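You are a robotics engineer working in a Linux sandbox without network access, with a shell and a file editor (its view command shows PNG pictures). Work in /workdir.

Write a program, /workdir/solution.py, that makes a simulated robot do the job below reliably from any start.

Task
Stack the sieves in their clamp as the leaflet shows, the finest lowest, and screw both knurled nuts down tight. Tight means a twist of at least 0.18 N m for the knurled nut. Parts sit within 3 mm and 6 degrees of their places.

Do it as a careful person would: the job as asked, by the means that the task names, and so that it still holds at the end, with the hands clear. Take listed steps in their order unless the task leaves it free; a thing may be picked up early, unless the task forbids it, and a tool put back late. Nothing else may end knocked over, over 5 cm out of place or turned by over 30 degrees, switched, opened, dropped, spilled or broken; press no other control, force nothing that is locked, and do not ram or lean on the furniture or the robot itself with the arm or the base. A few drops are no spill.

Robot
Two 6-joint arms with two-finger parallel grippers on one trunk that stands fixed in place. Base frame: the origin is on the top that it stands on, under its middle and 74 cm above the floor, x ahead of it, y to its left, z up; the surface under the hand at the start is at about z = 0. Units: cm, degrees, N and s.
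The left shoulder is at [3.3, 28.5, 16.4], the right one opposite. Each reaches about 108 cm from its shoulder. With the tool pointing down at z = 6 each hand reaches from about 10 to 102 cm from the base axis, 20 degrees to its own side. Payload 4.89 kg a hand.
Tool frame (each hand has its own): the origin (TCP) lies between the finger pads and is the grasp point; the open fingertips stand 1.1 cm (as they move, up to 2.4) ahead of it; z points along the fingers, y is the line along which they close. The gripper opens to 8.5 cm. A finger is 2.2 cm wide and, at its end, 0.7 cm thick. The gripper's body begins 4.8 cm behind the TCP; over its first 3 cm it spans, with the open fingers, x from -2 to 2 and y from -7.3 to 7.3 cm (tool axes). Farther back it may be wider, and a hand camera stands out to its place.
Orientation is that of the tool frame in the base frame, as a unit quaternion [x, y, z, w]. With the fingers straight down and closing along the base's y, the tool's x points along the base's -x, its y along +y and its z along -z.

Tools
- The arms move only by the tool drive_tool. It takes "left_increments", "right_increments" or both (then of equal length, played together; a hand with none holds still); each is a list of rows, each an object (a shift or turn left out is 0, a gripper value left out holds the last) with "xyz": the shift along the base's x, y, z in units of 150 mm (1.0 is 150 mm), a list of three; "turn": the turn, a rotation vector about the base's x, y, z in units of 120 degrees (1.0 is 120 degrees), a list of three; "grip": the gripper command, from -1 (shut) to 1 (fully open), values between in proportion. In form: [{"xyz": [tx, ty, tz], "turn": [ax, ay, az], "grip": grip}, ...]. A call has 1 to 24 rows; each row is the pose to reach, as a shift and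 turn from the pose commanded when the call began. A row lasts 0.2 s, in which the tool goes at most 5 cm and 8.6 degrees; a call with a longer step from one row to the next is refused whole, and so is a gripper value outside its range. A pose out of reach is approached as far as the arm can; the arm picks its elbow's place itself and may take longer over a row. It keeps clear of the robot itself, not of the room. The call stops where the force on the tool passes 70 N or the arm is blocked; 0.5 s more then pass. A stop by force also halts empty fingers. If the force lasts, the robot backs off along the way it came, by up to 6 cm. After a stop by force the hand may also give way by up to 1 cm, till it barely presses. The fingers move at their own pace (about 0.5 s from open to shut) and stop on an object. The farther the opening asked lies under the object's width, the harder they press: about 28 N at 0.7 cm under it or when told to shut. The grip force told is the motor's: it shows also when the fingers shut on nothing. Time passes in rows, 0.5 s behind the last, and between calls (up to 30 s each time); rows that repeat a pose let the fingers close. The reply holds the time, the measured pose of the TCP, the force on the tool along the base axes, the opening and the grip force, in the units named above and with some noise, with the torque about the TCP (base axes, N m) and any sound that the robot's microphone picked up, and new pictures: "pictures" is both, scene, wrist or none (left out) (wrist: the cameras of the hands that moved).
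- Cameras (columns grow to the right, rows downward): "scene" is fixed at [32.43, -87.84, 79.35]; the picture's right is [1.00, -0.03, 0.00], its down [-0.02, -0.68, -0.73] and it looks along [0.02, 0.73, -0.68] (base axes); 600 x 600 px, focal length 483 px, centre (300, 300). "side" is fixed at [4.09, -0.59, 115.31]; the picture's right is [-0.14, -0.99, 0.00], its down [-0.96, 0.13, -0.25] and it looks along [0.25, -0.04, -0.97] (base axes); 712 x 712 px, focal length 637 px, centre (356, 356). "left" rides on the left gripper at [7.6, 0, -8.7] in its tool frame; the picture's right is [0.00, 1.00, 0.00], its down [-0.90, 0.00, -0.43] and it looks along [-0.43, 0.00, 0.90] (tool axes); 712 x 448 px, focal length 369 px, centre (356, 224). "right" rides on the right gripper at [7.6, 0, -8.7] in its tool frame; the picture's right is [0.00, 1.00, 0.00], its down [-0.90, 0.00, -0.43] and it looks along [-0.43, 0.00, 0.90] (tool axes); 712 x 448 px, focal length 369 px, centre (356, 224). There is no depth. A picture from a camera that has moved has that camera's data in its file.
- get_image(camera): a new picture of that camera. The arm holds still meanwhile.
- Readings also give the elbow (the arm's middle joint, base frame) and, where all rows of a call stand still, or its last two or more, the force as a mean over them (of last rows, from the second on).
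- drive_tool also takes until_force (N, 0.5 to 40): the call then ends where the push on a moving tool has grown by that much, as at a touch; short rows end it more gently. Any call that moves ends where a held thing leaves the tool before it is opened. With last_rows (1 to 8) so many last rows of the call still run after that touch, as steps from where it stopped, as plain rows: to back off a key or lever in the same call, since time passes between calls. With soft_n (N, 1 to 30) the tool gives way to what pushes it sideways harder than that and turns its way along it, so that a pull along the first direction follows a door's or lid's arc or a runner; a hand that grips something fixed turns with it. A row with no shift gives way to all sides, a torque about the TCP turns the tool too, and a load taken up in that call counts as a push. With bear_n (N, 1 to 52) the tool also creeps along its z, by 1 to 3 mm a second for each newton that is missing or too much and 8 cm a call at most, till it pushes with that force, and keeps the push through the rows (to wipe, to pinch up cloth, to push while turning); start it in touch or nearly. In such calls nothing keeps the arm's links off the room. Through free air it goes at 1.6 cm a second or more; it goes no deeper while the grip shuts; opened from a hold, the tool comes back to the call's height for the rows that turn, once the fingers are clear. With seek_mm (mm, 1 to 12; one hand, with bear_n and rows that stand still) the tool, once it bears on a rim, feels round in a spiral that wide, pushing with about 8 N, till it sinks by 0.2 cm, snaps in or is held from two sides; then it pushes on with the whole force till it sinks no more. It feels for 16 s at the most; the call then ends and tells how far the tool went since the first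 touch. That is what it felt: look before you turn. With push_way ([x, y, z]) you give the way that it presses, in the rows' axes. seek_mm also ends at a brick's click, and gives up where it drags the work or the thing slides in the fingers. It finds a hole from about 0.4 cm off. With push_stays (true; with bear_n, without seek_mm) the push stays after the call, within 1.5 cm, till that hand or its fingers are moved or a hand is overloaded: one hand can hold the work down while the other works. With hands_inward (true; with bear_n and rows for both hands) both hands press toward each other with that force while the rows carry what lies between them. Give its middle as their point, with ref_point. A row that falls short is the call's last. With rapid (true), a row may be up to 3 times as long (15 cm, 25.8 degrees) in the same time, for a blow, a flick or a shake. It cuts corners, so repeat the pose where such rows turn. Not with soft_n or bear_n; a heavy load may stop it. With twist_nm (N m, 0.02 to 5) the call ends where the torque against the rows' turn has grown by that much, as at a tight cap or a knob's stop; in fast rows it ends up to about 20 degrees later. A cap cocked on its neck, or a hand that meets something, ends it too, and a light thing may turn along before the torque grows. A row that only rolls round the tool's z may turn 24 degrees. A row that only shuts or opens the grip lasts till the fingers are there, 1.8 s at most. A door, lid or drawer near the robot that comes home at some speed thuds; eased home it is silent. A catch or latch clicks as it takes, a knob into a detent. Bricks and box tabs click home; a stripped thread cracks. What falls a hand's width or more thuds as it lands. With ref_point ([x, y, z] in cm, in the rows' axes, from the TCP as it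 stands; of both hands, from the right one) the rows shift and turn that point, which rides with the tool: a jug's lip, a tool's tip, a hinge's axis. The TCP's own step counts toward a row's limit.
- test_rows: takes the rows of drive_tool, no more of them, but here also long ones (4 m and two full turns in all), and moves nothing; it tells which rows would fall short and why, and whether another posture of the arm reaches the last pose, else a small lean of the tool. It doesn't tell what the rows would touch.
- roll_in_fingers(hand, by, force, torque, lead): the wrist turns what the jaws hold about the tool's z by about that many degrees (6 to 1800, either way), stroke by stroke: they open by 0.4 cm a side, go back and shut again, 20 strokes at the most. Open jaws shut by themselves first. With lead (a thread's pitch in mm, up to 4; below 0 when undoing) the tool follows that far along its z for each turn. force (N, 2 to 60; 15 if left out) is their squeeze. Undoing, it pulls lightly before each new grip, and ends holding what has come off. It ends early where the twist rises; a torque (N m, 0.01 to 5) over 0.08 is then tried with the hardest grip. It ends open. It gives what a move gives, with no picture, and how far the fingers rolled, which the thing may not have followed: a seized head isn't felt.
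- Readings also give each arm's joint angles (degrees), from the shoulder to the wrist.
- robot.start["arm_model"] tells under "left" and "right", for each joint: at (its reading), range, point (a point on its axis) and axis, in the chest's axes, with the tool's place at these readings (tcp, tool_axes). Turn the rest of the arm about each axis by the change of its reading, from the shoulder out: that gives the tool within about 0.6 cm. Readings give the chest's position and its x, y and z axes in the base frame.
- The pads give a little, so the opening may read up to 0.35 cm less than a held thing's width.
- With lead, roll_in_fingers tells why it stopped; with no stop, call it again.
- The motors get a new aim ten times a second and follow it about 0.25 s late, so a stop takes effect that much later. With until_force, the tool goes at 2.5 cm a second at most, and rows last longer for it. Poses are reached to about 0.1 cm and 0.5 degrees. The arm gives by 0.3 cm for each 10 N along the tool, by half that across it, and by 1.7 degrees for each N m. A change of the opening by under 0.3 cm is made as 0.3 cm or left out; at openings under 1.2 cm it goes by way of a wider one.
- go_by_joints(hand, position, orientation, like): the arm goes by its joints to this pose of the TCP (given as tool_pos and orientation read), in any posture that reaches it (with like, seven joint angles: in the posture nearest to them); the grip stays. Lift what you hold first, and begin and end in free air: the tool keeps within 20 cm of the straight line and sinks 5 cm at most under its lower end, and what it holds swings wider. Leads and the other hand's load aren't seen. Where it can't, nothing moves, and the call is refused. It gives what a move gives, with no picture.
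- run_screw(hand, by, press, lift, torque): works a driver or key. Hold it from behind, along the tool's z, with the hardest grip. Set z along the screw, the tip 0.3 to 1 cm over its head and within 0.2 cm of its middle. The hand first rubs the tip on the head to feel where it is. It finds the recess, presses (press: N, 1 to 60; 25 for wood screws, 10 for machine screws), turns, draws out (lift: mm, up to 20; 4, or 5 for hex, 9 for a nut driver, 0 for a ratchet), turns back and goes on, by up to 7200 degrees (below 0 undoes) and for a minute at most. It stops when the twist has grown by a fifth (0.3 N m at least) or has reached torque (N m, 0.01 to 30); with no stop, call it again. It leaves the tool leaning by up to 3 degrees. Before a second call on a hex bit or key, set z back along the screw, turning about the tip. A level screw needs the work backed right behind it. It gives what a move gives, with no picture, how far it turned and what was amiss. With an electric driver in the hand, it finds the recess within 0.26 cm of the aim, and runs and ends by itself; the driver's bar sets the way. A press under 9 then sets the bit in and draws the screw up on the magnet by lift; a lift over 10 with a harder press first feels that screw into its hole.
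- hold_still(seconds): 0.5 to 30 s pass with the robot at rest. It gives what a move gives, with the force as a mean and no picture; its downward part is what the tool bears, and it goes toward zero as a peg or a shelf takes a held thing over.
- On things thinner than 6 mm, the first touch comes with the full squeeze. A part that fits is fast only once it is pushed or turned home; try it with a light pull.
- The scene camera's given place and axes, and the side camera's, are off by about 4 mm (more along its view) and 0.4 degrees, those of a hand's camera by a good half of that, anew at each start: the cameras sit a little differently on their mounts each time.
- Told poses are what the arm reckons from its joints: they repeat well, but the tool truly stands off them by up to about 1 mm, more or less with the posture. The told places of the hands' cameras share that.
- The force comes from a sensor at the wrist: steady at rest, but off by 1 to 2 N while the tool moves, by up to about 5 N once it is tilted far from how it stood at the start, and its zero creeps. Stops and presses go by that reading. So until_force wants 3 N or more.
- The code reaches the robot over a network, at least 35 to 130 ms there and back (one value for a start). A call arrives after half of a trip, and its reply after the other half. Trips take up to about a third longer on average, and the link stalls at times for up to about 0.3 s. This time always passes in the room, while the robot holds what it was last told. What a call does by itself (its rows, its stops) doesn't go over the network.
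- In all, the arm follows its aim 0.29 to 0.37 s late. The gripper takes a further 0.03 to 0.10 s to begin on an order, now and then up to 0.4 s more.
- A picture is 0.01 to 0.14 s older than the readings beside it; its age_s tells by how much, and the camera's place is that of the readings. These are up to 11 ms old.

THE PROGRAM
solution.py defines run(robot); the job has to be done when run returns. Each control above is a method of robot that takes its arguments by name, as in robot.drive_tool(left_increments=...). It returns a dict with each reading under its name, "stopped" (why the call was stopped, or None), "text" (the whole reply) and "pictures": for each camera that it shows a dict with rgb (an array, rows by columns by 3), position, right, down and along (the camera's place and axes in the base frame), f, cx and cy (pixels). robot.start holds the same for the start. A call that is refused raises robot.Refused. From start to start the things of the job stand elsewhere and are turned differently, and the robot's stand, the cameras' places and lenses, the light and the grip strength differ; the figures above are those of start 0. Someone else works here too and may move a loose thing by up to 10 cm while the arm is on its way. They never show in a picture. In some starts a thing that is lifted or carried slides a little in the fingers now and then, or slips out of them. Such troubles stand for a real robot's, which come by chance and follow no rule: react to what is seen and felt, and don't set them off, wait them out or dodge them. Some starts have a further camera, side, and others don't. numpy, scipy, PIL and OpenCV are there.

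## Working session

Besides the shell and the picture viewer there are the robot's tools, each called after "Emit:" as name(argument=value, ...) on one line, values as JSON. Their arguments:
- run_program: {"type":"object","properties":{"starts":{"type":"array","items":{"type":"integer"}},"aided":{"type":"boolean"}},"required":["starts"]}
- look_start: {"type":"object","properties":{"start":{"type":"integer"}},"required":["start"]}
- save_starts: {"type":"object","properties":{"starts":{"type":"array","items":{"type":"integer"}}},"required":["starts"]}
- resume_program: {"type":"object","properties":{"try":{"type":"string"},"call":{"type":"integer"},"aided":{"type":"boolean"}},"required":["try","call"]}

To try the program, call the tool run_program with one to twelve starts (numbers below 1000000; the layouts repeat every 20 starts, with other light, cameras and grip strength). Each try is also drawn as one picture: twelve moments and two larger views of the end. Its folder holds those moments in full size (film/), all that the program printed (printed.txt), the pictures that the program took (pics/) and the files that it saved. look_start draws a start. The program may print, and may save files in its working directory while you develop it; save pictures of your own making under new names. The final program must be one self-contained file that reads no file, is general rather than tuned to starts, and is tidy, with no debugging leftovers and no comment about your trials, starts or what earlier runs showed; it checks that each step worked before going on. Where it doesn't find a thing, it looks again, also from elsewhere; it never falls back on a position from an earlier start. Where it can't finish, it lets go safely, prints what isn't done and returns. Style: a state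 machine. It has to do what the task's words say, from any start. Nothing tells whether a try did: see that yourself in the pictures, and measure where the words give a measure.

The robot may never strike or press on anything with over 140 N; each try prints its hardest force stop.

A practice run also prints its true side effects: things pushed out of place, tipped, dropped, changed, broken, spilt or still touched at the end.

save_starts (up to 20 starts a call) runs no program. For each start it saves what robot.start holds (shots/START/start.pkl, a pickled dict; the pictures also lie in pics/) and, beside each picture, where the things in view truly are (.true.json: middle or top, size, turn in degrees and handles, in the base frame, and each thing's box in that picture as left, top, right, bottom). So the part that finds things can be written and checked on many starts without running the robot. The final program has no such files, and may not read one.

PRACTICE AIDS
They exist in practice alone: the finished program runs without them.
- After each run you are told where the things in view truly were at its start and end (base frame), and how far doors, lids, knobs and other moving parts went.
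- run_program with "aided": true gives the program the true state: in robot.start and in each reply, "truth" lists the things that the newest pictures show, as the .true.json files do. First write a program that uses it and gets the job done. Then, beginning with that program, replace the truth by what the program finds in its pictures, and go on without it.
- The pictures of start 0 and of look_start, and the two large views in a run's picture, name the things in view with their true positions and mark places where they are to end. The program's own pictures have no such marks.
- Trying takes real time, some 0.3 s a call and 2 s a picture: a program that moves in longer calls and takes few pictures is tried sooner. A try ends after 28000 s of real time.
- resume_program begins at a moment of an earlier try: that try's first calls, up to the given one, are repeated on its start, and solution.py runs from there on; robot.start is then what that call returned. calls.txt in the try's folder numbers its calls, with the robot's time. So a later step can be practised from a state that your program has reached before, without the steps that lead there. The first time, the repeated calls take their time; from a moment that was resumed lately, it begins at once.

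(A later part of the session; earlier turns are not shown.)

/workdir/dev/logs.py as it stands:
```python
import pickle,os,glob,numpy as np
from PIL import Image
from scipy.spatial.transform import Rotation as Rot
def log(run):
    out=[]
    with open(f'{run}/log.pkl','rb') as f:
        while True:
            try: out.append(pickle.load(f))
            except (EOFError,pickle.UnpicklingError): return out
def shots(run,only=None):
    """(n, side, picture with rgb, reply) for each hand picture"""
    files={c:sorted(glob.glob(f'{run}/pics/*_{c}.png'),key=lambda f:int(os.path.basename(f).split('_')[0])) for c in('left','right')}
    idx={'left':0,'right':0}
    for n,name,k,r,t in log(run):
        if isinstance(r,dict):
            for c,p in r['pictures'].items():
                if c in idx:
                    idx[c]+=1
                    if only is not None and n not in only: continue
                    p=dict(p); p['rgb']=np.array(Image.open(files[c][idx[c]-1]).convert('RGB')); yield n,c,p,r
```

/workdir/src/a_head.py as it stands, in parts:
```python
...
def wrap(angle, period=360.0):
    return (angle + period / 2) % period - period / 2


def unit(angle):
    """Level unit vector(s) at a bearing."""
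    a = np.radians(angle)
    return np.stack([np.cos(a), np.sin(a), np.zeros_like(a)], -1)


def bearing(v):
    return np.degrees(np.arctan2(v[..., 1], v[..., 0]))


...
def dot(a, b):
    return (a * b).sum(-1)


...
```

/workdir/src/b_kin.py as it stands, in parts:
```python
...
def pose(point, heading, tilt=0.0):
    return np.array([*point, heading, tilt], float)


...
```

View /workdir/pics/m.png

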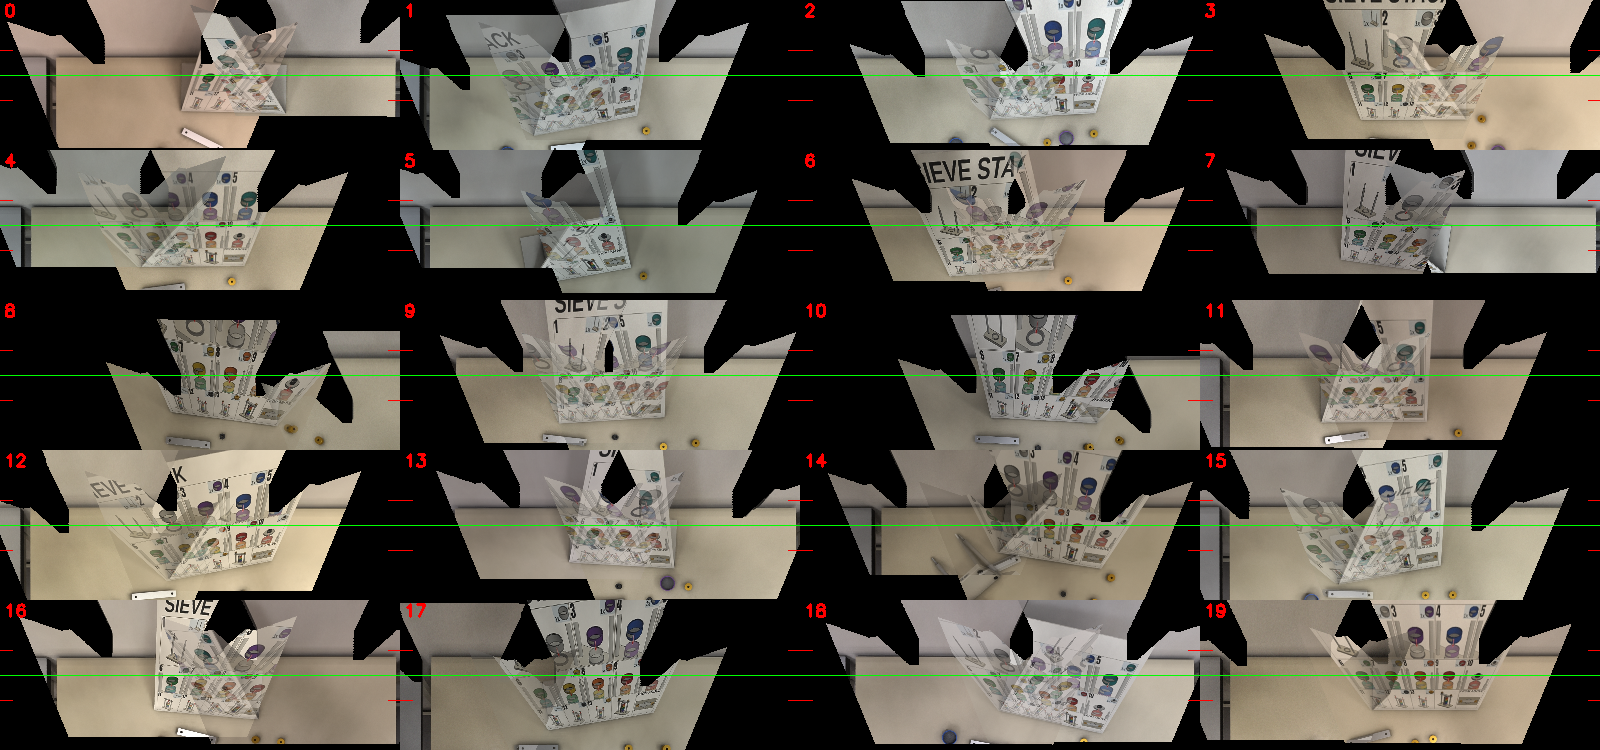

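```bash
cd /workdir/dev && python - <<'E'
from env import *
def P(r,c):
    R=Rotation.from_quat(r[c+'_orientation']).as_matrix(); h=bearing(R[:,1])-90
    return pose(r[c+'_tool_pos'],wrap(h),np.degrees(np.arctan2(dot(R[:,2],unit(h)),-R[2,2])))
for s,lo,hi,c in((0,22,29,'right'),(5,24,30,'right'),(26,150,157,'left'),(47,121,129,'left'),(63,137,144,'left'),(9,178,185,'right')):
    print('==',s)
    for x in log(f'/workdir/runs/022_start{s}'):
        if lo<=x[0]<=hi and isinstance(x[3],dict):
            r=x[3]
            if 'time_s' in r:
                t=r['text'].split('\n'); extra=[l for l in t if ':' not in l[:30] or 'short' in l or 'reach' in l]
                print(x[0],x[1],[k[:5] for k in x[2] if 'incr' in k],P(r,c),r[c+'_joint angles'],' '.join(extra)[:200])
            else: print(x[0],x[1],r['text'][:200])
E
```

```text
== 0
22 test_rows every row is in reach
23 test_rows every row is in reach
24 drive_tool ['right'] [ 42.19  -3.71  11.03  89.3  -70.19] [48.3, 46.0, 0.0, 70.8, 52.3, 128.1, -16.3] right joints allow a turn about the tool's z of: [190.0, -150.0]
25 drive_tool ['right'] [ 42.19  -3.72  11.02  89.3  -70.19] [48.3, 46.0, 0.0, 70.8, 52.3, 128.1, -16.3] right joints allow a turn about the tool's z of: [190.0, -150.0]
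26 hold_still [] [ 42.19  -3.72  11.02  89.3  -70.19] [48.3, 46.0, 0.0, 70.8, 52.3, 128.1, -16.3] 
27 drive_tool ['right'] [ 42.22  -3.68  30.36  89.19 -70.08] [48.3, 38.4, 0.0, 54.6, 28.6, 128.1, -16.4] right joints allow a turn about the tool's z of: [190.0, -150.0]
28 drive_tool ['right'] [ 42.24  -3.74  36.98  89.3  -70.19] [48.2, 38.8, 0.0, 44.4, 18.7, 128.2, -16.4] right joints allow a turn about the tool's z of: [190.0, -150.0]
29 drive_tool ['left_'] [ 42.23  -3.73  36.97  89.3  -70.19] [48.2, 38.8, 0.0, 44.4, 18.6, 128.2, -16.4] left joints allow a turn about the tool's z of: [130.0, -210.0]
== 5
24 drive_tool ['right'] [ 33.79  23.82   9.7  -83.42  45.24] [63.8, 66.3, 0.0, 24.0, 50.1, 112.6, 155.6] right joints allow a turn about the tool's z of: [20.0, -330.0]
25 drive_tool ['right'] [ 33.8   23.82   9.7  -83.42  45.24] [63.8, 66.4, 0.0, 23.9, 50.0, 112.6, 155.6] right joints allow a turn about the tool's z of: [20.0, -330.0]
26 hold_still [] [ 33.8   23.82   9.71 -83.5   45.22] [63.8, 66.4, 0.0, 23.9, 50.0, 112.6, 155.6] 
27 drive_tool ['right'] [ 33.81  23.57  17.88 -83.39  44.81] [63.7, 70.5, 0.0, 3.5, 34.1, 112.6, 155.4] right hand out of reach, approached as far as the arm can: row 3 (row 3: joint 3 at its end (1 is at the shoulder); short by 4.2 cm and 0.0 degrees) right joints allow a turn about the tool's z of: [2
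28 drive_tool ['right'] [ 33.71  23.39  18.81 -83.25  44.64] [63.8, 70.9, 0.0, 1.2, 32.4, 112.7, 155.4] right hand out of reach, approached as far as the arm can: row 1 (row 1: joint 3 at its end (1 is at the shoulder); short by 3.2 cm and 0.0 degrees) right joints allow a turn about the tool's z of: [2
29 drive_tool ['right'] [ 33.72  23.27  19.41 -83.22  44.57] [63.7, 70.4, 0.0, 1.2, 32.1, 112.7, 155.3] right hand out of reach, approached as far as the arm can: row 1 (row 1: joint 3 at its end (1 is at the shoulder); short by 3.1 cm and 0.0 degrees) right joints allow a turn about the tool's z of: [2
30 drive_tool ['right'] [ 33.64  23.04  20.42 -83.25  44.13] [63.6, 68.7, 0.0, 3.1, 32.8, 112.6, 155.0] right hand out of reach, approached as far as the arm can: row 1 (row 1: joint 3 at its end (1 is at the shoulder); short by 3.4 cm and 0.0 degrees) right joints allow a turn about the tool's z of: [2
== 26
150 drive_tool ['left_'] [ 34.41 -24.99  11.03  69.36  45.17] [65.9, 62.6, 0.0, 30.5, 57.4, 119.8, 145.0] left joints allow a turn about the tool's z of: [50.0, -30.0]
151 drive_tool ['left_'] [ 34.43 -24.98  11.02  69.27  45.2 ] [65.9, 62.6, 0.0, 30.5, 57.4, 119.8, 145.0] left joints allow a turn about the tool's z of: [50.0, -30.0]
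152 hold_still [] [ 34.43 -24.98  11.02  69.42  45.21] [65.9, 62.5, 0.0, 30.5, 57.4, 119.8, 145.0] 
153 drive_tool ['left_'] [ 34.45 -24.84  21.88  69.22  44.87] [65.9, 68.6, 0.0, 2.2, 35.5, 119.8, 144.7] left hand out of reach, approached as far as the arm can: row 3 (row 3: joint 3 at its end (1 is at the shoulder); short by 0.8 cm and 0.0 degrees) left joints allow a turn about the tool's z of: [320
154 drive_tool ['left_'] [ 34.37 -24.56  22.87  69.28  44.7 ] [65.9, 66.0, 0.0, 6.1, 37.2, 120.0, 145.0] left hand out of reach, approached as far as the arm can: row 1 (row 1: joint 3 at its end (1 is at the shoulder); short by 3.3 cm and 0.0 degrees) left joints allow a turn about the tool's z of: [320
155 drive_tool ['right'] [ 34.37 -24.57  22.86  69.28  44.7 ] [65.9, 65.9, 0.0, 6.2, 37.3, 120.0, 145.0] right joints allow a turn about the tool's z of: [210.0, -130.0]
156 drive_tool ['left_'] [ 34.38 -24.46  23.38  69.28  44.7 ] [65.8, 66.9, 0.0, 3.4, 35.5, 120.0, 144.9] left hand out of reach, approached as far as the arm can: row 1 (row 1: joint 3 at its end (1 is at the shoulder); short by 3.0 cm and 1.0 degrees) left joints allow a turn about the tool's z of: [320
157 drive_tool ['left_'] [ 34.28 -24.33  23.88  69.25  44.64] [65.9, 67.1, 0.0, 2.2, 34.6, 120.0, 144.9] left hand out of reach, approached as far as the arm can: row 1 (row 1: joint 3 at its end (1 is at the shoulder); short by 2.9 cm and 1.0 degrees) left joints allow a turn about the tool's z of: [320
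== 47
121 test_rows every row is in reach
122 drive_tool ['left_'] [ 37.98 -27.28   9.84   1.55 -45.18] [45.4, 59.2, 0.0, 39.0, 63.5, 58.9, 37.0] left joints allow a turn about the tool's z of: [210.0, -130.0]
123 drive_tool ['left_'] [ 38.07 -27.17   9.84   1.55 -45.18] [45.3, 59.2, 0.0, 39.1, 63.6, 58.9, 36.9] left joints allow a turn about the tool's z of: [210.0, -130.0]
124 hold_still [] [ 38.06 -27.17   9.84   1.55 -45.18] [45.3, 59.2, 0.0, 39.1, 63.6, 58.9, 36.9] 
125 drive_tool ['left_'] [ 37.95 -27.1   26.27   1.83 -45.18] [45.2, 65.6, 0.0, 1.9, 33.2, 58.6, 36.9] left hand out of reach, approached as far as the arm can: row 5 (row 5: joint 3 at its end (1 is at the shoulder); short by 4.2 cm and 0.0 degrees) left joints allow a turn about the tool's z of: [210
126 drive_tool ['left_'] [ 37.83 -26.99  26.69   1.88 -45.18] [45.2, 65.6, 0.0, 1.2, 32.5, 58.5, 37.0] left hand out of reach, approached as far as the arm can: row 1 (row 1: joint 3 at its end (1 is at the shoulder); short by 3.7 cm and 1.0 degrees) left joints allow a turn about the tool's z of: [210
127 drive_tool ['right'] [ 37.83 -26.99  26.68   1.88 -45.18] [45.2, 65.6, 0.0, 1.2, 32.5, 58.5, 36.9] right joints allow a turn about the tool's z of: [210.0, -130.0]
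128 drive_tool ['left_'] [ 37.75 -26.89  27.18   1.97 -45.08] [45.2, 65.3, 0.0, 1.2, 32.3, 58.4, 37.0] left hand out of reach, approached as far as the arm can: row 1 (row 1: joint 3 at its end (1 is at the shoulder); short by 2.9 cm and 0.0 degrees) left joints allow a turn about the tool's z of: [210
129 drive_tool ['left_'] [ 37.66 -26.86  27.68   1.95 -44.83] [45.2, 64.1, 0.0, 2.7, 33.2, 58.5, 37.0] left hand out of reach, approached as far as the arm can: row 1 (row 1: joint 3 at its end (1 is at the shoulder); short by 2.8 cm and 1.0 degrees) left joints allow a turn about the tool's z of: [210
== 63
137 test_rows every row is in reach
138 drive_tool ['left_'] [ 36.45 -35.52   9.15  27.58 -44.92] [47.5, 55.4, 0.0, 52.0, 93.2, 47.0, 69.3] left joints allow a turn about the tool's z of: [240.0, -100.0]
139 drive_tool ['left_'] [ 36.45 -35.52   9.14  27.58 -44.92] [47.5, 55.4, 0.0, 52.0, 93.2, 47.0, 69.3] left joints allow a turn about the tool's z of: [240.0, -100.0]
140 hold_still [] [ 36.45 -35.52   9.14  27.58 -44.92] [47.5, 55.4, 0.0, 52.0, 93.2, 47.0, 69.3] 
141 drive_tool ['left_'] [ 36.45 -35.51  30.39  27.63 -44.85] [47.5, 53.2, 0.0, 24.8, 63.8, 47.0, 69.4] left joints allow a turn about the tool's z of: [240.0, -100.0]
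142 drive_tool ['right'] [ 36.47 -35.51  30.35  27.58 -44.92] [47.5, 53.3, 0.0, 24.7, 63.7, 47.0, 69.3] right joints allow a turn about the tool's z of: [210.0, -130.0]
143 drive_tool ['left_'] [ 36.47 -35.46  34.82  27.69 -44.81] [47.5, 60.7, 0.0, 3.2, 49.9, 47.0, 69.6] left hand out of reach, approached as far as the arm can: row 2 (row 2: joint 3 at its end (1 is at the shoulder); short by 2.3 cm and 0.0 degrees) left joints allow a turn about the tool's z of: [240
144 drive_tool ['left_'] [ 36.33 -35.41  35.2   27.97 -44.86] [47.5, 61.3, 0.0, 1.4, 48.7, 46.9, 69.8] left hand out of reach, approached as far as the arm can: row 1 (row 1: joint 3 at its end (1 is at the shoulder); short by 1.7 cm and 0.0 degrees) left joints allow a turn about the tool's z of: [240
== 9
179 drive_tool ['left_'] [ 45.97 -55.04  37.    -0.11   0.23] [-36.8, -12.6, 0.0, 97.8, 85.3, 89.8, -36.7] left joints allow a turn about the tool's z of: [170.0, -170.0]
180 drive_tool ['right'] [ 45.97 -55.04  37.    -0.11   0.23] [-36.8, -12.6, 0.0, 97.8, 85.3, 89.8, -36.7] right joints allow a turn about the tool's z of: [210.0, -130.0]
181 drive_tool ['left_'] [ 45.97 -55.04  37.    -0.11   0.23] [-36.8, -12.6, 0.0, 97.8, 85.3, 89.8, -36.7] left joints allow a turn about the tool's z of: [170.0, -170.0]
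182 test_rows every row is in reach
183 drive_tool ['left_'] [ 45.97 -55.04  37.    -0.11   0.23] [-36.8, -12.6, 0.0, 97.8, 85.3, 89.8, -36.7] left joints allow a turn about the tool's z of: [130.0, -210.0]
184 drive_tool ['right'] [ 45.97 -55.04  37.    -0.11   0.23] [-36.8, -12.6, 0.0, 97.8, 85.3, 89.8, -36.7] right joints allow a turn about the tool's z of: [210.0, -130.0]
185 drive_tool ['left_'] [ 45.97 -55.04  37.    -0.11   0.23] [-36.8, -12.6, 0.0, 97.8, 85.3, 89.8, -36.7] left joints allow a turn about the tool's z of: [130.0, -210.0]
```

```bash
cd /workdir; ls; wc -l src/*.py; cat build.sh; cat src/a_head.py
```

```text
build.sh
dev
pics
runs
shots
solution.py
solution_v2.py
src
src_v1
src_v2
start0
truth.py
   85 src/a_head.py
  142 src/b_kin.py
  377 src/c_see.py
  159 src/d_find.py
  164 src/e_arm.py
  289 src/f_scene.py
  161 src/g_plan.py
  421 src/h_job.py
 1798 total
#!/bin/bash
# build.sh [dev [limit]]
cd /workdir
cat src/*.py > solution.py
if [ "$1" = dev ]; then
printf "\n_LIMIT=${2:-2400}\n_QUICK=${3:-0}\n_STATES='wake survey search approach hover grasp set_aside carry stack fit_bar fit_on_stud screw release inspect recover raise_clamp revisit regrasp finish give_up'.split()\n" >> solution.py
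cat dev/harness.py >> solution.py
fi
python -c "import ast;ast.parse(open('/workdir/solution.py').read())"
"""Stack the sieves in their clamp, fit bar and washers, and screw both nuts down tight.

Units are cm, degrees and N in the robot's base frame. A hand pose is
[x, y, z, heading, tilt]: the fingers always close along a level line, the heading
is the way the hand camera faces, and a positive tilt leans the fingertips that way.
"""
import itertools
from contextlib import suppress
from dataclasses import dataclass, field
from functools import cached_property, partial

import cv2
import numpy as np
from scipy.spatial.transform import Rotation

# ---------------------------------------------------------------- the kit

SIEVES = ("purple", "blue", "teal", "green", "yellow", "orange", "red")  # finest first
STACK = ("pan",) + SIEVES + ("lid",)
STEPS = STACK + ("bar", "washer", "washer", "nut", "nut")


@dataclass(frozen=True)
class Shape:
    radius: float  # what it takes up on the table
    height: float
    width: float  # between the pads
    pinch: float  # height of the fingertips over its underside
    opening: float  # of the fingers as they come and go


CUP = Shape(2.79, 2.6, 5.6, 1.0, 7.0)
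SHAPES = {
    **{name: CUP for name in ("pan",) + SIEVES},
    "lid": Shape(2.73, 2.4, 2.4, 1.3, 4.2),
    "bar": Shape(1.3, 1.4, 2.6, 0.3, 4.4),
    "washer": Shape(1.09, 1.0, 2.2, 0.25, 3.8),
    "nut": Shape(1.45, 1.6, 2.9, 0.35, 4.5),
}
BORE, SPIGOT, LID_TOP, KNOB = 2.5, 0.65, 1.07, 1.18
BAR_HALF, HOLE, COLLAR = 8.5, 0.45, 0.6
BASE_HALF, BASE_TOP, RING, RING_TOP, FLOOR = (9.47, 4.98), 1.8, 3.06, 2.6, 1.9
SPAN, POST, SHOULDER, STUD, STUD_TOP = 7.0, 0.74, 20.4, 0.375, 23.8
LYING = 101.8  # the lean of a fallen clamp, which rests on an edge of its base and the tips of its studs
PITCH = 2.0  # of the stack
THREAD = 1.25  # mm a turn
TWISTS = (0.28, 0.25, 0.22)  # N m; the task asks for 0.18, and a weak grip may not pass the first on

UP = np.array([0.0, 0.0, 1.0])


class Setback(Exception):
    """A step did not work out; it may be tried again."""


class Stuck(Exception):
    """The job cannot go on."""


def wrap(angle, period=360.0):
    return (angle + period / 2) % period - period / 2


def unit(angle):
    """Level unit vector(s) at a bearing."""
    a = np.radians(angle)
    return np.stack([np.cos(a), np.sin(a), np.zeros_like(a)], -1)


def bearing(v):
    return np.degrees(np.arctan2(v[..., 1], v[..., 0]))


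def norm(v):
    return np.linalg.norm(v, axis=-1)


def dot(a, b):
    return (a * b).sum(-1)


def at_height(point, z):
    return np.array([point[0], point[1], z], float)
```

```bash
cd /workdir; cat src/b_kin.py src/e_arm.py
```

```text
# ---------------------------------------------------------------- the robot's shape

MIRROR = {"right": 1.0, "left": -1.0}
ROOT = np.array([6.0, -42.0, 16.4])  # of the right arm; the left one mirrors it
UPPER_ARM, FOREARM, WRIST_SIDE, WRIST_AHEAD, HAND_LENGTH = 42.5, 39.2, 13.4, 10.0, 24.2
JOINT_LOW = np.array([-165.0, -90.0, 15.0, -60.0, 25.0, -168.0])
JOINT_HIGH = np.array([165.0, 105.0, 156.0, 265.0, 155.0, 168.0])
OPEN = 8.5


def pose(point, heading, tilt=0.0):
    return np.array([*point, heading, tilt], float)


def raised(p, dz):
    return p + np.array([0, 0, dz, 0, 0])


def backed(p, distance=6.0):
    return pose(p[:3] - distance * tool_axes(p)[:, 2], *p[3:])


def tool_axes(p):
    """Rotation matrix (or matrices) of hand poses."""
    ahead, side = unit(p[..., 3]), unit(p[..., 3] + 90)
    t = np.radians(p[..., 4])[..., None]
    return np.stack([-ahead * np.cos(t) - UP * np.sin(t), side, ahead * np.sin(t) - UP * np.cos(t)], -1)


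def tip_lead(opening):
    """How far the fingertips stand ahead of the TCP."""
    sine = 0.643 - (OPEN - opening) / 11.4
    return 1.1 + 5.7 * (np.sqrt(1 - sine**2) - 0.766)


def hand_balls(opening):
    """The hand as balls (x, y, z, radius) in the tool frame."""
    dy, dz = (opening - OPEN) / 2, tip_lead(opening) - 1.1
    finger = [(0.7, 4.65, 0.7, 0.42, 1), (0.65, 4.7, -0.3, 0.52, 1), (0.55, 4.9, -1.5, 0.75, 1),
              (0.5, 5.3, -2.9, 1.1, 1), (0.5, 6.7, -4.0, 0.9, 1), (0.4, 6.6, -6.2, 0.95, 0.6),
              (0.5, 6.2, -8.5, 1.0, 0.3), (1.1, 3.6, -5.0, 1.0, 0.7)]
    balls = [(sx * x, sy * (y + dy * share), z + dz * share, r)
             for x, y, z, r, share in finger for sx in (1, -1) for sy in (1, -1)]
    balls += [(0, 1.8, -7.0, 2.2), (0, -1.8, -7.0, 2.2), (8.1, 0, -9.8, 3.1), (5.0, 0, -11.5, 1.9)]
    balls += [(0, 0, z, 4.2) for z in (-10.5, -14, -17.5, -21, -24.2, -27)]
    return np.array(balls)


def arm_chain(side, poses):
    """Inverse kinematics, elbow up: joint angles, the balls of the inner arm and of the outer arm."""
    flip = np.array([1.0, MIRROR[side], 1.0])
    axes = tool_axes(poses)
    x_axis, z_axis = axes[..., 0] * flip, axes[..., 2] * flip
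    wrist = poses[:, :3] * flip - HAND_LENGTH * z_axis - ROOT
    with np.errstate(invalid="ignore"):
        pan = bearing(wrist) - np.degrees(np.arcsin(WRIST_SIDE / norm(wrist[:, :2])))
        out, inward = unit(pan), unit(pan + 90)
        dip = np.arctan2(-dot(z_axis, out), -z_axis[:, 2])
        ahead = out * np.cos(dip)[:, None] - UP * np.sin(dip)[:, None]
        knuckle = wrist - WRIST_AHEAD * ahead
        r, h = dot(knuckle, out), knuckle[:, 2]
        bend = np.arccos((r**2 + h**2 - UPPER_ARM**2 - FOREARM**2) / (2 * UPPER_ARM * FOREARM))
    lean = np.arctan2(r, h) - np.arctan2(FOREARM * np.sin(bend), UPPER_ARM + FOREARM * np.cos(bend))
    roll = np.arctan2(dot(np.cross(-ahead, x_axis), z_axis), dot(-ahead, x_axis))
    joints = np.column_stack([pan, np.degrees(np.column_stack(
        [lean, bend, lean + bend - dip, np.arccos(dot(z_axis, inward)), roll]))])
    elbow = UPPER_ARM * (out * np.sin(lean)[:, None] + UP * np.cos(lean)[:, None])
    fore_end = knuckle - 12.7 * inward
    inner = [(inward * d, 6.3) for d in (0, 5, 10, 15.8)]
    inner += [(13.8 * inward + elbow * s, 5.5) for s in np.linspace(0.15, 1, 7)]
    outer = [(elbow + inward * d, 6.0) for d in (1, 8, 14)]
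    outer += [(elbow + (fore_end - elbow) * s, 5.9) for s in np.linspace(0.14, 1.04, 8)]
    outer += [(knuckle - inward * d, 4.2) for d in (14.5, 9, 4.5, 0)] + [(wrist - 5 * ahead, 4.1)]

    def balls(parts):
        return np.stack([np.column_stack([(c + ROOT) * flip, np.full(len(c), r)]) for c, r in parts], 1)

    return joints, balls(inner), balls(outer)


def carried(balls, poses):
    """Balls of the tool frame at each of the poses."""
    centres = poses[:, None, :3] + np.einsum("nij,kj->nki", tool_axes(poses), balls[:, :3])
    return np.concatenate([centres, np.broadcast_to(balls[:, 3:], centres.shape[:2] + (1,))], -1)


def ball_gap(a, b):
    return (norm(a[:, :, None, :3] - b[:, None, :, :3]) - a[:, :, None, 3] - b[:, None, :, 3]).min((1, 2))


def prism(centre, top, radius=0.0, half=(0.0, 0.0), angle=0.0, bottom=-1.0):
    """An upright obstacle whose ground plan is a rounded rectangle."""
    return [centre[0], centre[1], np.cos(np.radians(angle)), np.sin(np.radians(angle)), *half, radius, bottom, top]


def prism_gap(balls, prisms):
    x, y, c, s, hx, hy, radius, bottom, top = np.array(prisms, float).T
    dx, dy, z = balls[..., 0, None] - x, balls[..., 1, None] - y, balls[..., 2, None]
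    level = np.hypot(np.maximum(abs(dx * c + dy * s) - hx, 0), np.maximum(abs(dy * c - dx * s) - hy, 0)) - radius
    upright = np.maximum(bottom - z, z - top)
    gap = np.hypot(np.maximum(level, 0), np.maximum(upright, 0)) + np.minimum(np.maximum(level, upright), 0)
    return (gap - balls[..., 3, None]).min((-1, -2))


def arm_foot(side):
    centre = ROOT * [1, MIRROR[side], 1]
    return [prism(centre, 24, 6.2), prism(centre, 2.5, 7.7)]


FAR_AWAY = [prism((1000, 0), 0)]
CAMERA_STAND = [prism((0, 0), 8, 5.2), prism((-2, 0), 12, half=(10, 3), bottom=7),
                prism((-3, 0), 40, 1.8, (3, 0)), prism((-12, 0), 120, 2.0, (7, 0), bottom=40)]


def clearance(side, poses, tool, prisms, other_arm, margin):
    """The room to spare round the arm at each pose; far below zero where the pose is out of reach."""
    joints, inner, outer = arm_chain(side, poses)
    hand, wrist = carried(tool, poses), outer[:, -5:]
    gap = np.minimum.reduce([
        prism_gap(hand, prisms) - margin,
        prism_gap(np.concatenate([inner, outer], 1), prisms) - margin - 0.6,
        prism_gap(hand, arm_foot(side)) - 2.9,
        prism_gap(wrist, arm_foot(side)) - 1.6,
        prism_gap(outer, arm_foot(side)),
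        ball_gap(np.concatenate([hand, wrist], 1), inner) - 2.0,
        ball_gap(hand[:, tool[:, 2] > -13], outer[:, :-2]),
        ball_gap(np.concatenate([hand[:, tool[:, 3] > 2], outer], 1), other_arm[None]) - 3.5,
        (hand[..., 2] - hand[..., 3]).min(1) + 1.5,
    ])
    reachable = ((joints > JOINT_LOW) & (joints < JOINT_HIGH)).all(1)
    return np.where(reachable, gap, -99.0)


def sampled(way, stride=4.5, turn=7.5):
    """The poses along straight legs through the waypoints, the first left out."""
    poses = []
    for a, b in zip(way, way[1:]):
        n = int(np.ceil(max(norm(b[:3] - a[:3]) / stride, norm(b[3:] - a[3:]) / turn, 1e-6)))
        poses += [a + (b - a) * (i + 1) / n for i in range(n)]
    return np.array(poses)


# ---------------------------------------------------------------- moving one arm

ROWS = 22
TRAVEL_MARGIN = 1.5
TRAVEL_HEIGHTS = (14.0, 30.0, 36.0)
HUBS = ((42.0, -26.0), (38.0, -45.0), (44.0, -8.0))  # of the right arm


class Link:
    """The robot and its latest readings."""

    def __init__(self, robot):
        self.robot, self.readings = robot, robot.start

    def call(self, name, **arguments):
        try:
            reply = getattr(self.robot, name)(**arguments)
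        except self.robot.Refused as why:
            raise Setback(f"{name} was refused: {why}") from None
        if "time_s" in reply:
            self.readings = reply
        return reply


class Arm:
    def __init__(self, link, side):
        self.link, self.side = link, side
        self.other = None
        self.load = None
        self.camera = NOMINAL

    def reading(self, name):
        return self.link.readings[f"{self.side}_{name}"]

    def frame(self):
        return np.array(self.reading("tool_pos")), Rotation.from_quat(self.reading("orientation")).as_matrix()

    def pose(self):
        point, axes = self.frame()
        heading = bearing(axes[:, 1]) - 90
        return pose(point, heading, np.degrees(np.arctan2(dot(axes[:, 2], unit(heading)), -axes[2, 2])))

    def tool(self):
        """The hand and its load as balls."""
        balls = hand_balls(np.clip(self.reading("grip_width"), 0, OPEN))
        return balls if self.load is None else np.vstack([balls, self.load.balls()])

    def body(self, at=None):
        """The whole arm as balls in the base frame."""
        at = (self.pose() if at is None else at)[None]
        _, inner, outer = arm_chain(self.side, at)
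        tool = self.tool()
        balls = np.concatenate([inner, outer, carried(tool[tool[:, 3] > 0.8], at)], 1)[0]
        return balls[np.isfinite(balls).all(1)]

    def rows(self, poses, opening=None):
        point, axes = self.frame()
        grip = {} if opening is None else {"grip": grip_value(opening)}
        turns = Rotation.from_matrix(tool_axes(poses) @ axes.T).as_rotvec(degrees=True)
        for before, turn in zip(turns, turns[1:]):
            if norm(turn - before) > 180:
                turn *= 1 - 360 / norm(turn)
        return {f"{self.side}_increments": [{"xyz": ((p[:3] - point) / 15).tolist(), "turn": (turn / 120).tolist(), **grip}
                                            for p, turn in zip(poses, turns)]}

    def reaches(self, way, opening=None):
        """Whether the robot itself expects to get through these waypoints."""
        poses = sampled(unwound([self.pose(), *way]), 30, 60)
        return "fall short" not in self.link.call("test_rows", **self.rows(poses, opening))["text"]

    def play(self, poses, opening=None, pictures="none", **options):
        """Drive through the poses, a row each, until a call is stopped."""
        chunks = np.array_split(poses, -(-len(poses) // ROWS))
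        for chunk in chunks:
            reply = self.link.call("drive_tool", **self.rows(chunk, opening), **options,
                                   pictures=pictures if chunk is chunks[-1] else "none")
            if reply["stopped"]:
                break
        return reply

    def follow(self, way, opening=None, look=False):
        """Go through free air along the waypoints; with look, return the view from the last one."""
        for waypoints in (way, way[-1:]):
            way = unwound([self.pose(), *waypoints])
            poses = [p for a, b in zip(way, way[1:]) for p in (*sampled([a, b]), b)]
            reply = self.play(np.array(poses + poses[-1:] * look), opening, "wrist" if look else "none")
            if reply["stopped"]:
                raise Setback(f"the {self.side} arm was stopped: {reply['stopped']}")
            miss = near_heading(self.pose(), way[-1]) - way[-1]
            if norm(miss[:3]) < 0.5 and norm(miss[3:]) < 2.5:
                return self.view(reply) if look else None
        raise Setback(f"the {self.side} hand fell short of its pose")

    def rise(self, z, **options):
        here = self.pose()
        return self.follow([raised(here, max(z - here[2], 0))], **options)

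    def feel(self, way, stride, force=4.0):
        """Creep along the waypoints till the hand touches something; returns whether it did."""
        return bool(self.play(sampled(unwound([self.pose(), *way]), stride, 3.0), until_force=force)["stopped"])

    def bear(self, force):
        """Press down for a while, giving way to all sides."""
        self.link.call("drive_tool", **{f"{self.side}_increments": [{"xyz": [0, 0, 0]}] * ROWS}, bear_n=force, soft_n=1.0)

    def stay(self, look, **row):
        reply = self.link.call("drive_tool", **{f"{self.side}_increments": [row] * 2}, pictures="wrist" if look else "none")
        return self.view(reply) if look else None

    def look(self):
        return self.stay(True, xyz=[0, 0, 0])

    def grip(self, opening, look=False):
        return self.stay(look, grip=grip_value(opening))

    def let_go(self):
        self.grip(SHAPES[self.load.part.kind].opening)
        self.load = None

    def holds(self):
        return self.load is not None and abs(self.reading("grip_width") - SHAPES[self.load.part.kind].width + 0.08) < 0.4

    def view(self, reply):
        return View(reply["pictures"][self.side], self.camera, *self.frame(), self.reading("grip_width"))

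    def route(self, goal, prisms, tool):
        """The shortest free way to a pose out of a few plain ones, or None."""
        start, other = self.pose(), self.other.body()
        ways = []
        for turn in (0, -360, 360):
            end = near_heading(goal, start) + [0, 0, 0, turn, 0]
            if abs(end[3] - start[3]) > 350:
                continue
            ways.append([start, end])
            for height in (max(start[2], end[2]), *TRAVEL_HEIGHTS):
                up, over = (raised(p, max(height - p[2], 0)) for p in (start, end))
                ways.append([up, over, end])
                for (x, y), share in itertools.product(HUBS, (0.5, 0, 1)):
                    hub = pose((x, y * MIRROR[self.side], max(up[2], over[2])), start[3] + share * (end[3] - start[3]))
                    ways.append([up, hub, over, end])
        for way in sorted(ways, key=lambda way: len(sampled([start] + way))):
            poses = sampled(way)
            near_end = np.minimum(*(norm(poses[:, :2] - p[:2]) for p in (start, goal))) < 3
            rising = clearance(self.side, sampled([start, way[0]]), tool, FAR_AWAY, other, 0) > -2
            if rising.all() and (clearance(self.side, poses, tool, prisms, other, np.where(near_end, 0.1, TRAVEL_MARGIN)) > -0.1).all():
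                legs = [(a, b) for a, b in zip([start] + way, way) if norm(b - a) > 1e-6]
                return [p for a, b in legs for p in [(a + b) / 2] * int(abs(b[3] - a[3]) > 170) + [b]] or [way[-1]]
        return None


def grip_value(opening):
    return float(np.clip(2 * opening / OPEN - 1, -1, 1))


def near_heading(p, other):
    """The same pose, its heading within half a turn of the other's."""
    return pose(p[:3], other[3] + wrap(p[3] - other[3]), p[4])


def unwound(way):
    """The waypoints, each reached from the one before by the shorter turn."""
    return list(itertools.accumulate(way, lambda before, p: near_heading(p, before)))
```

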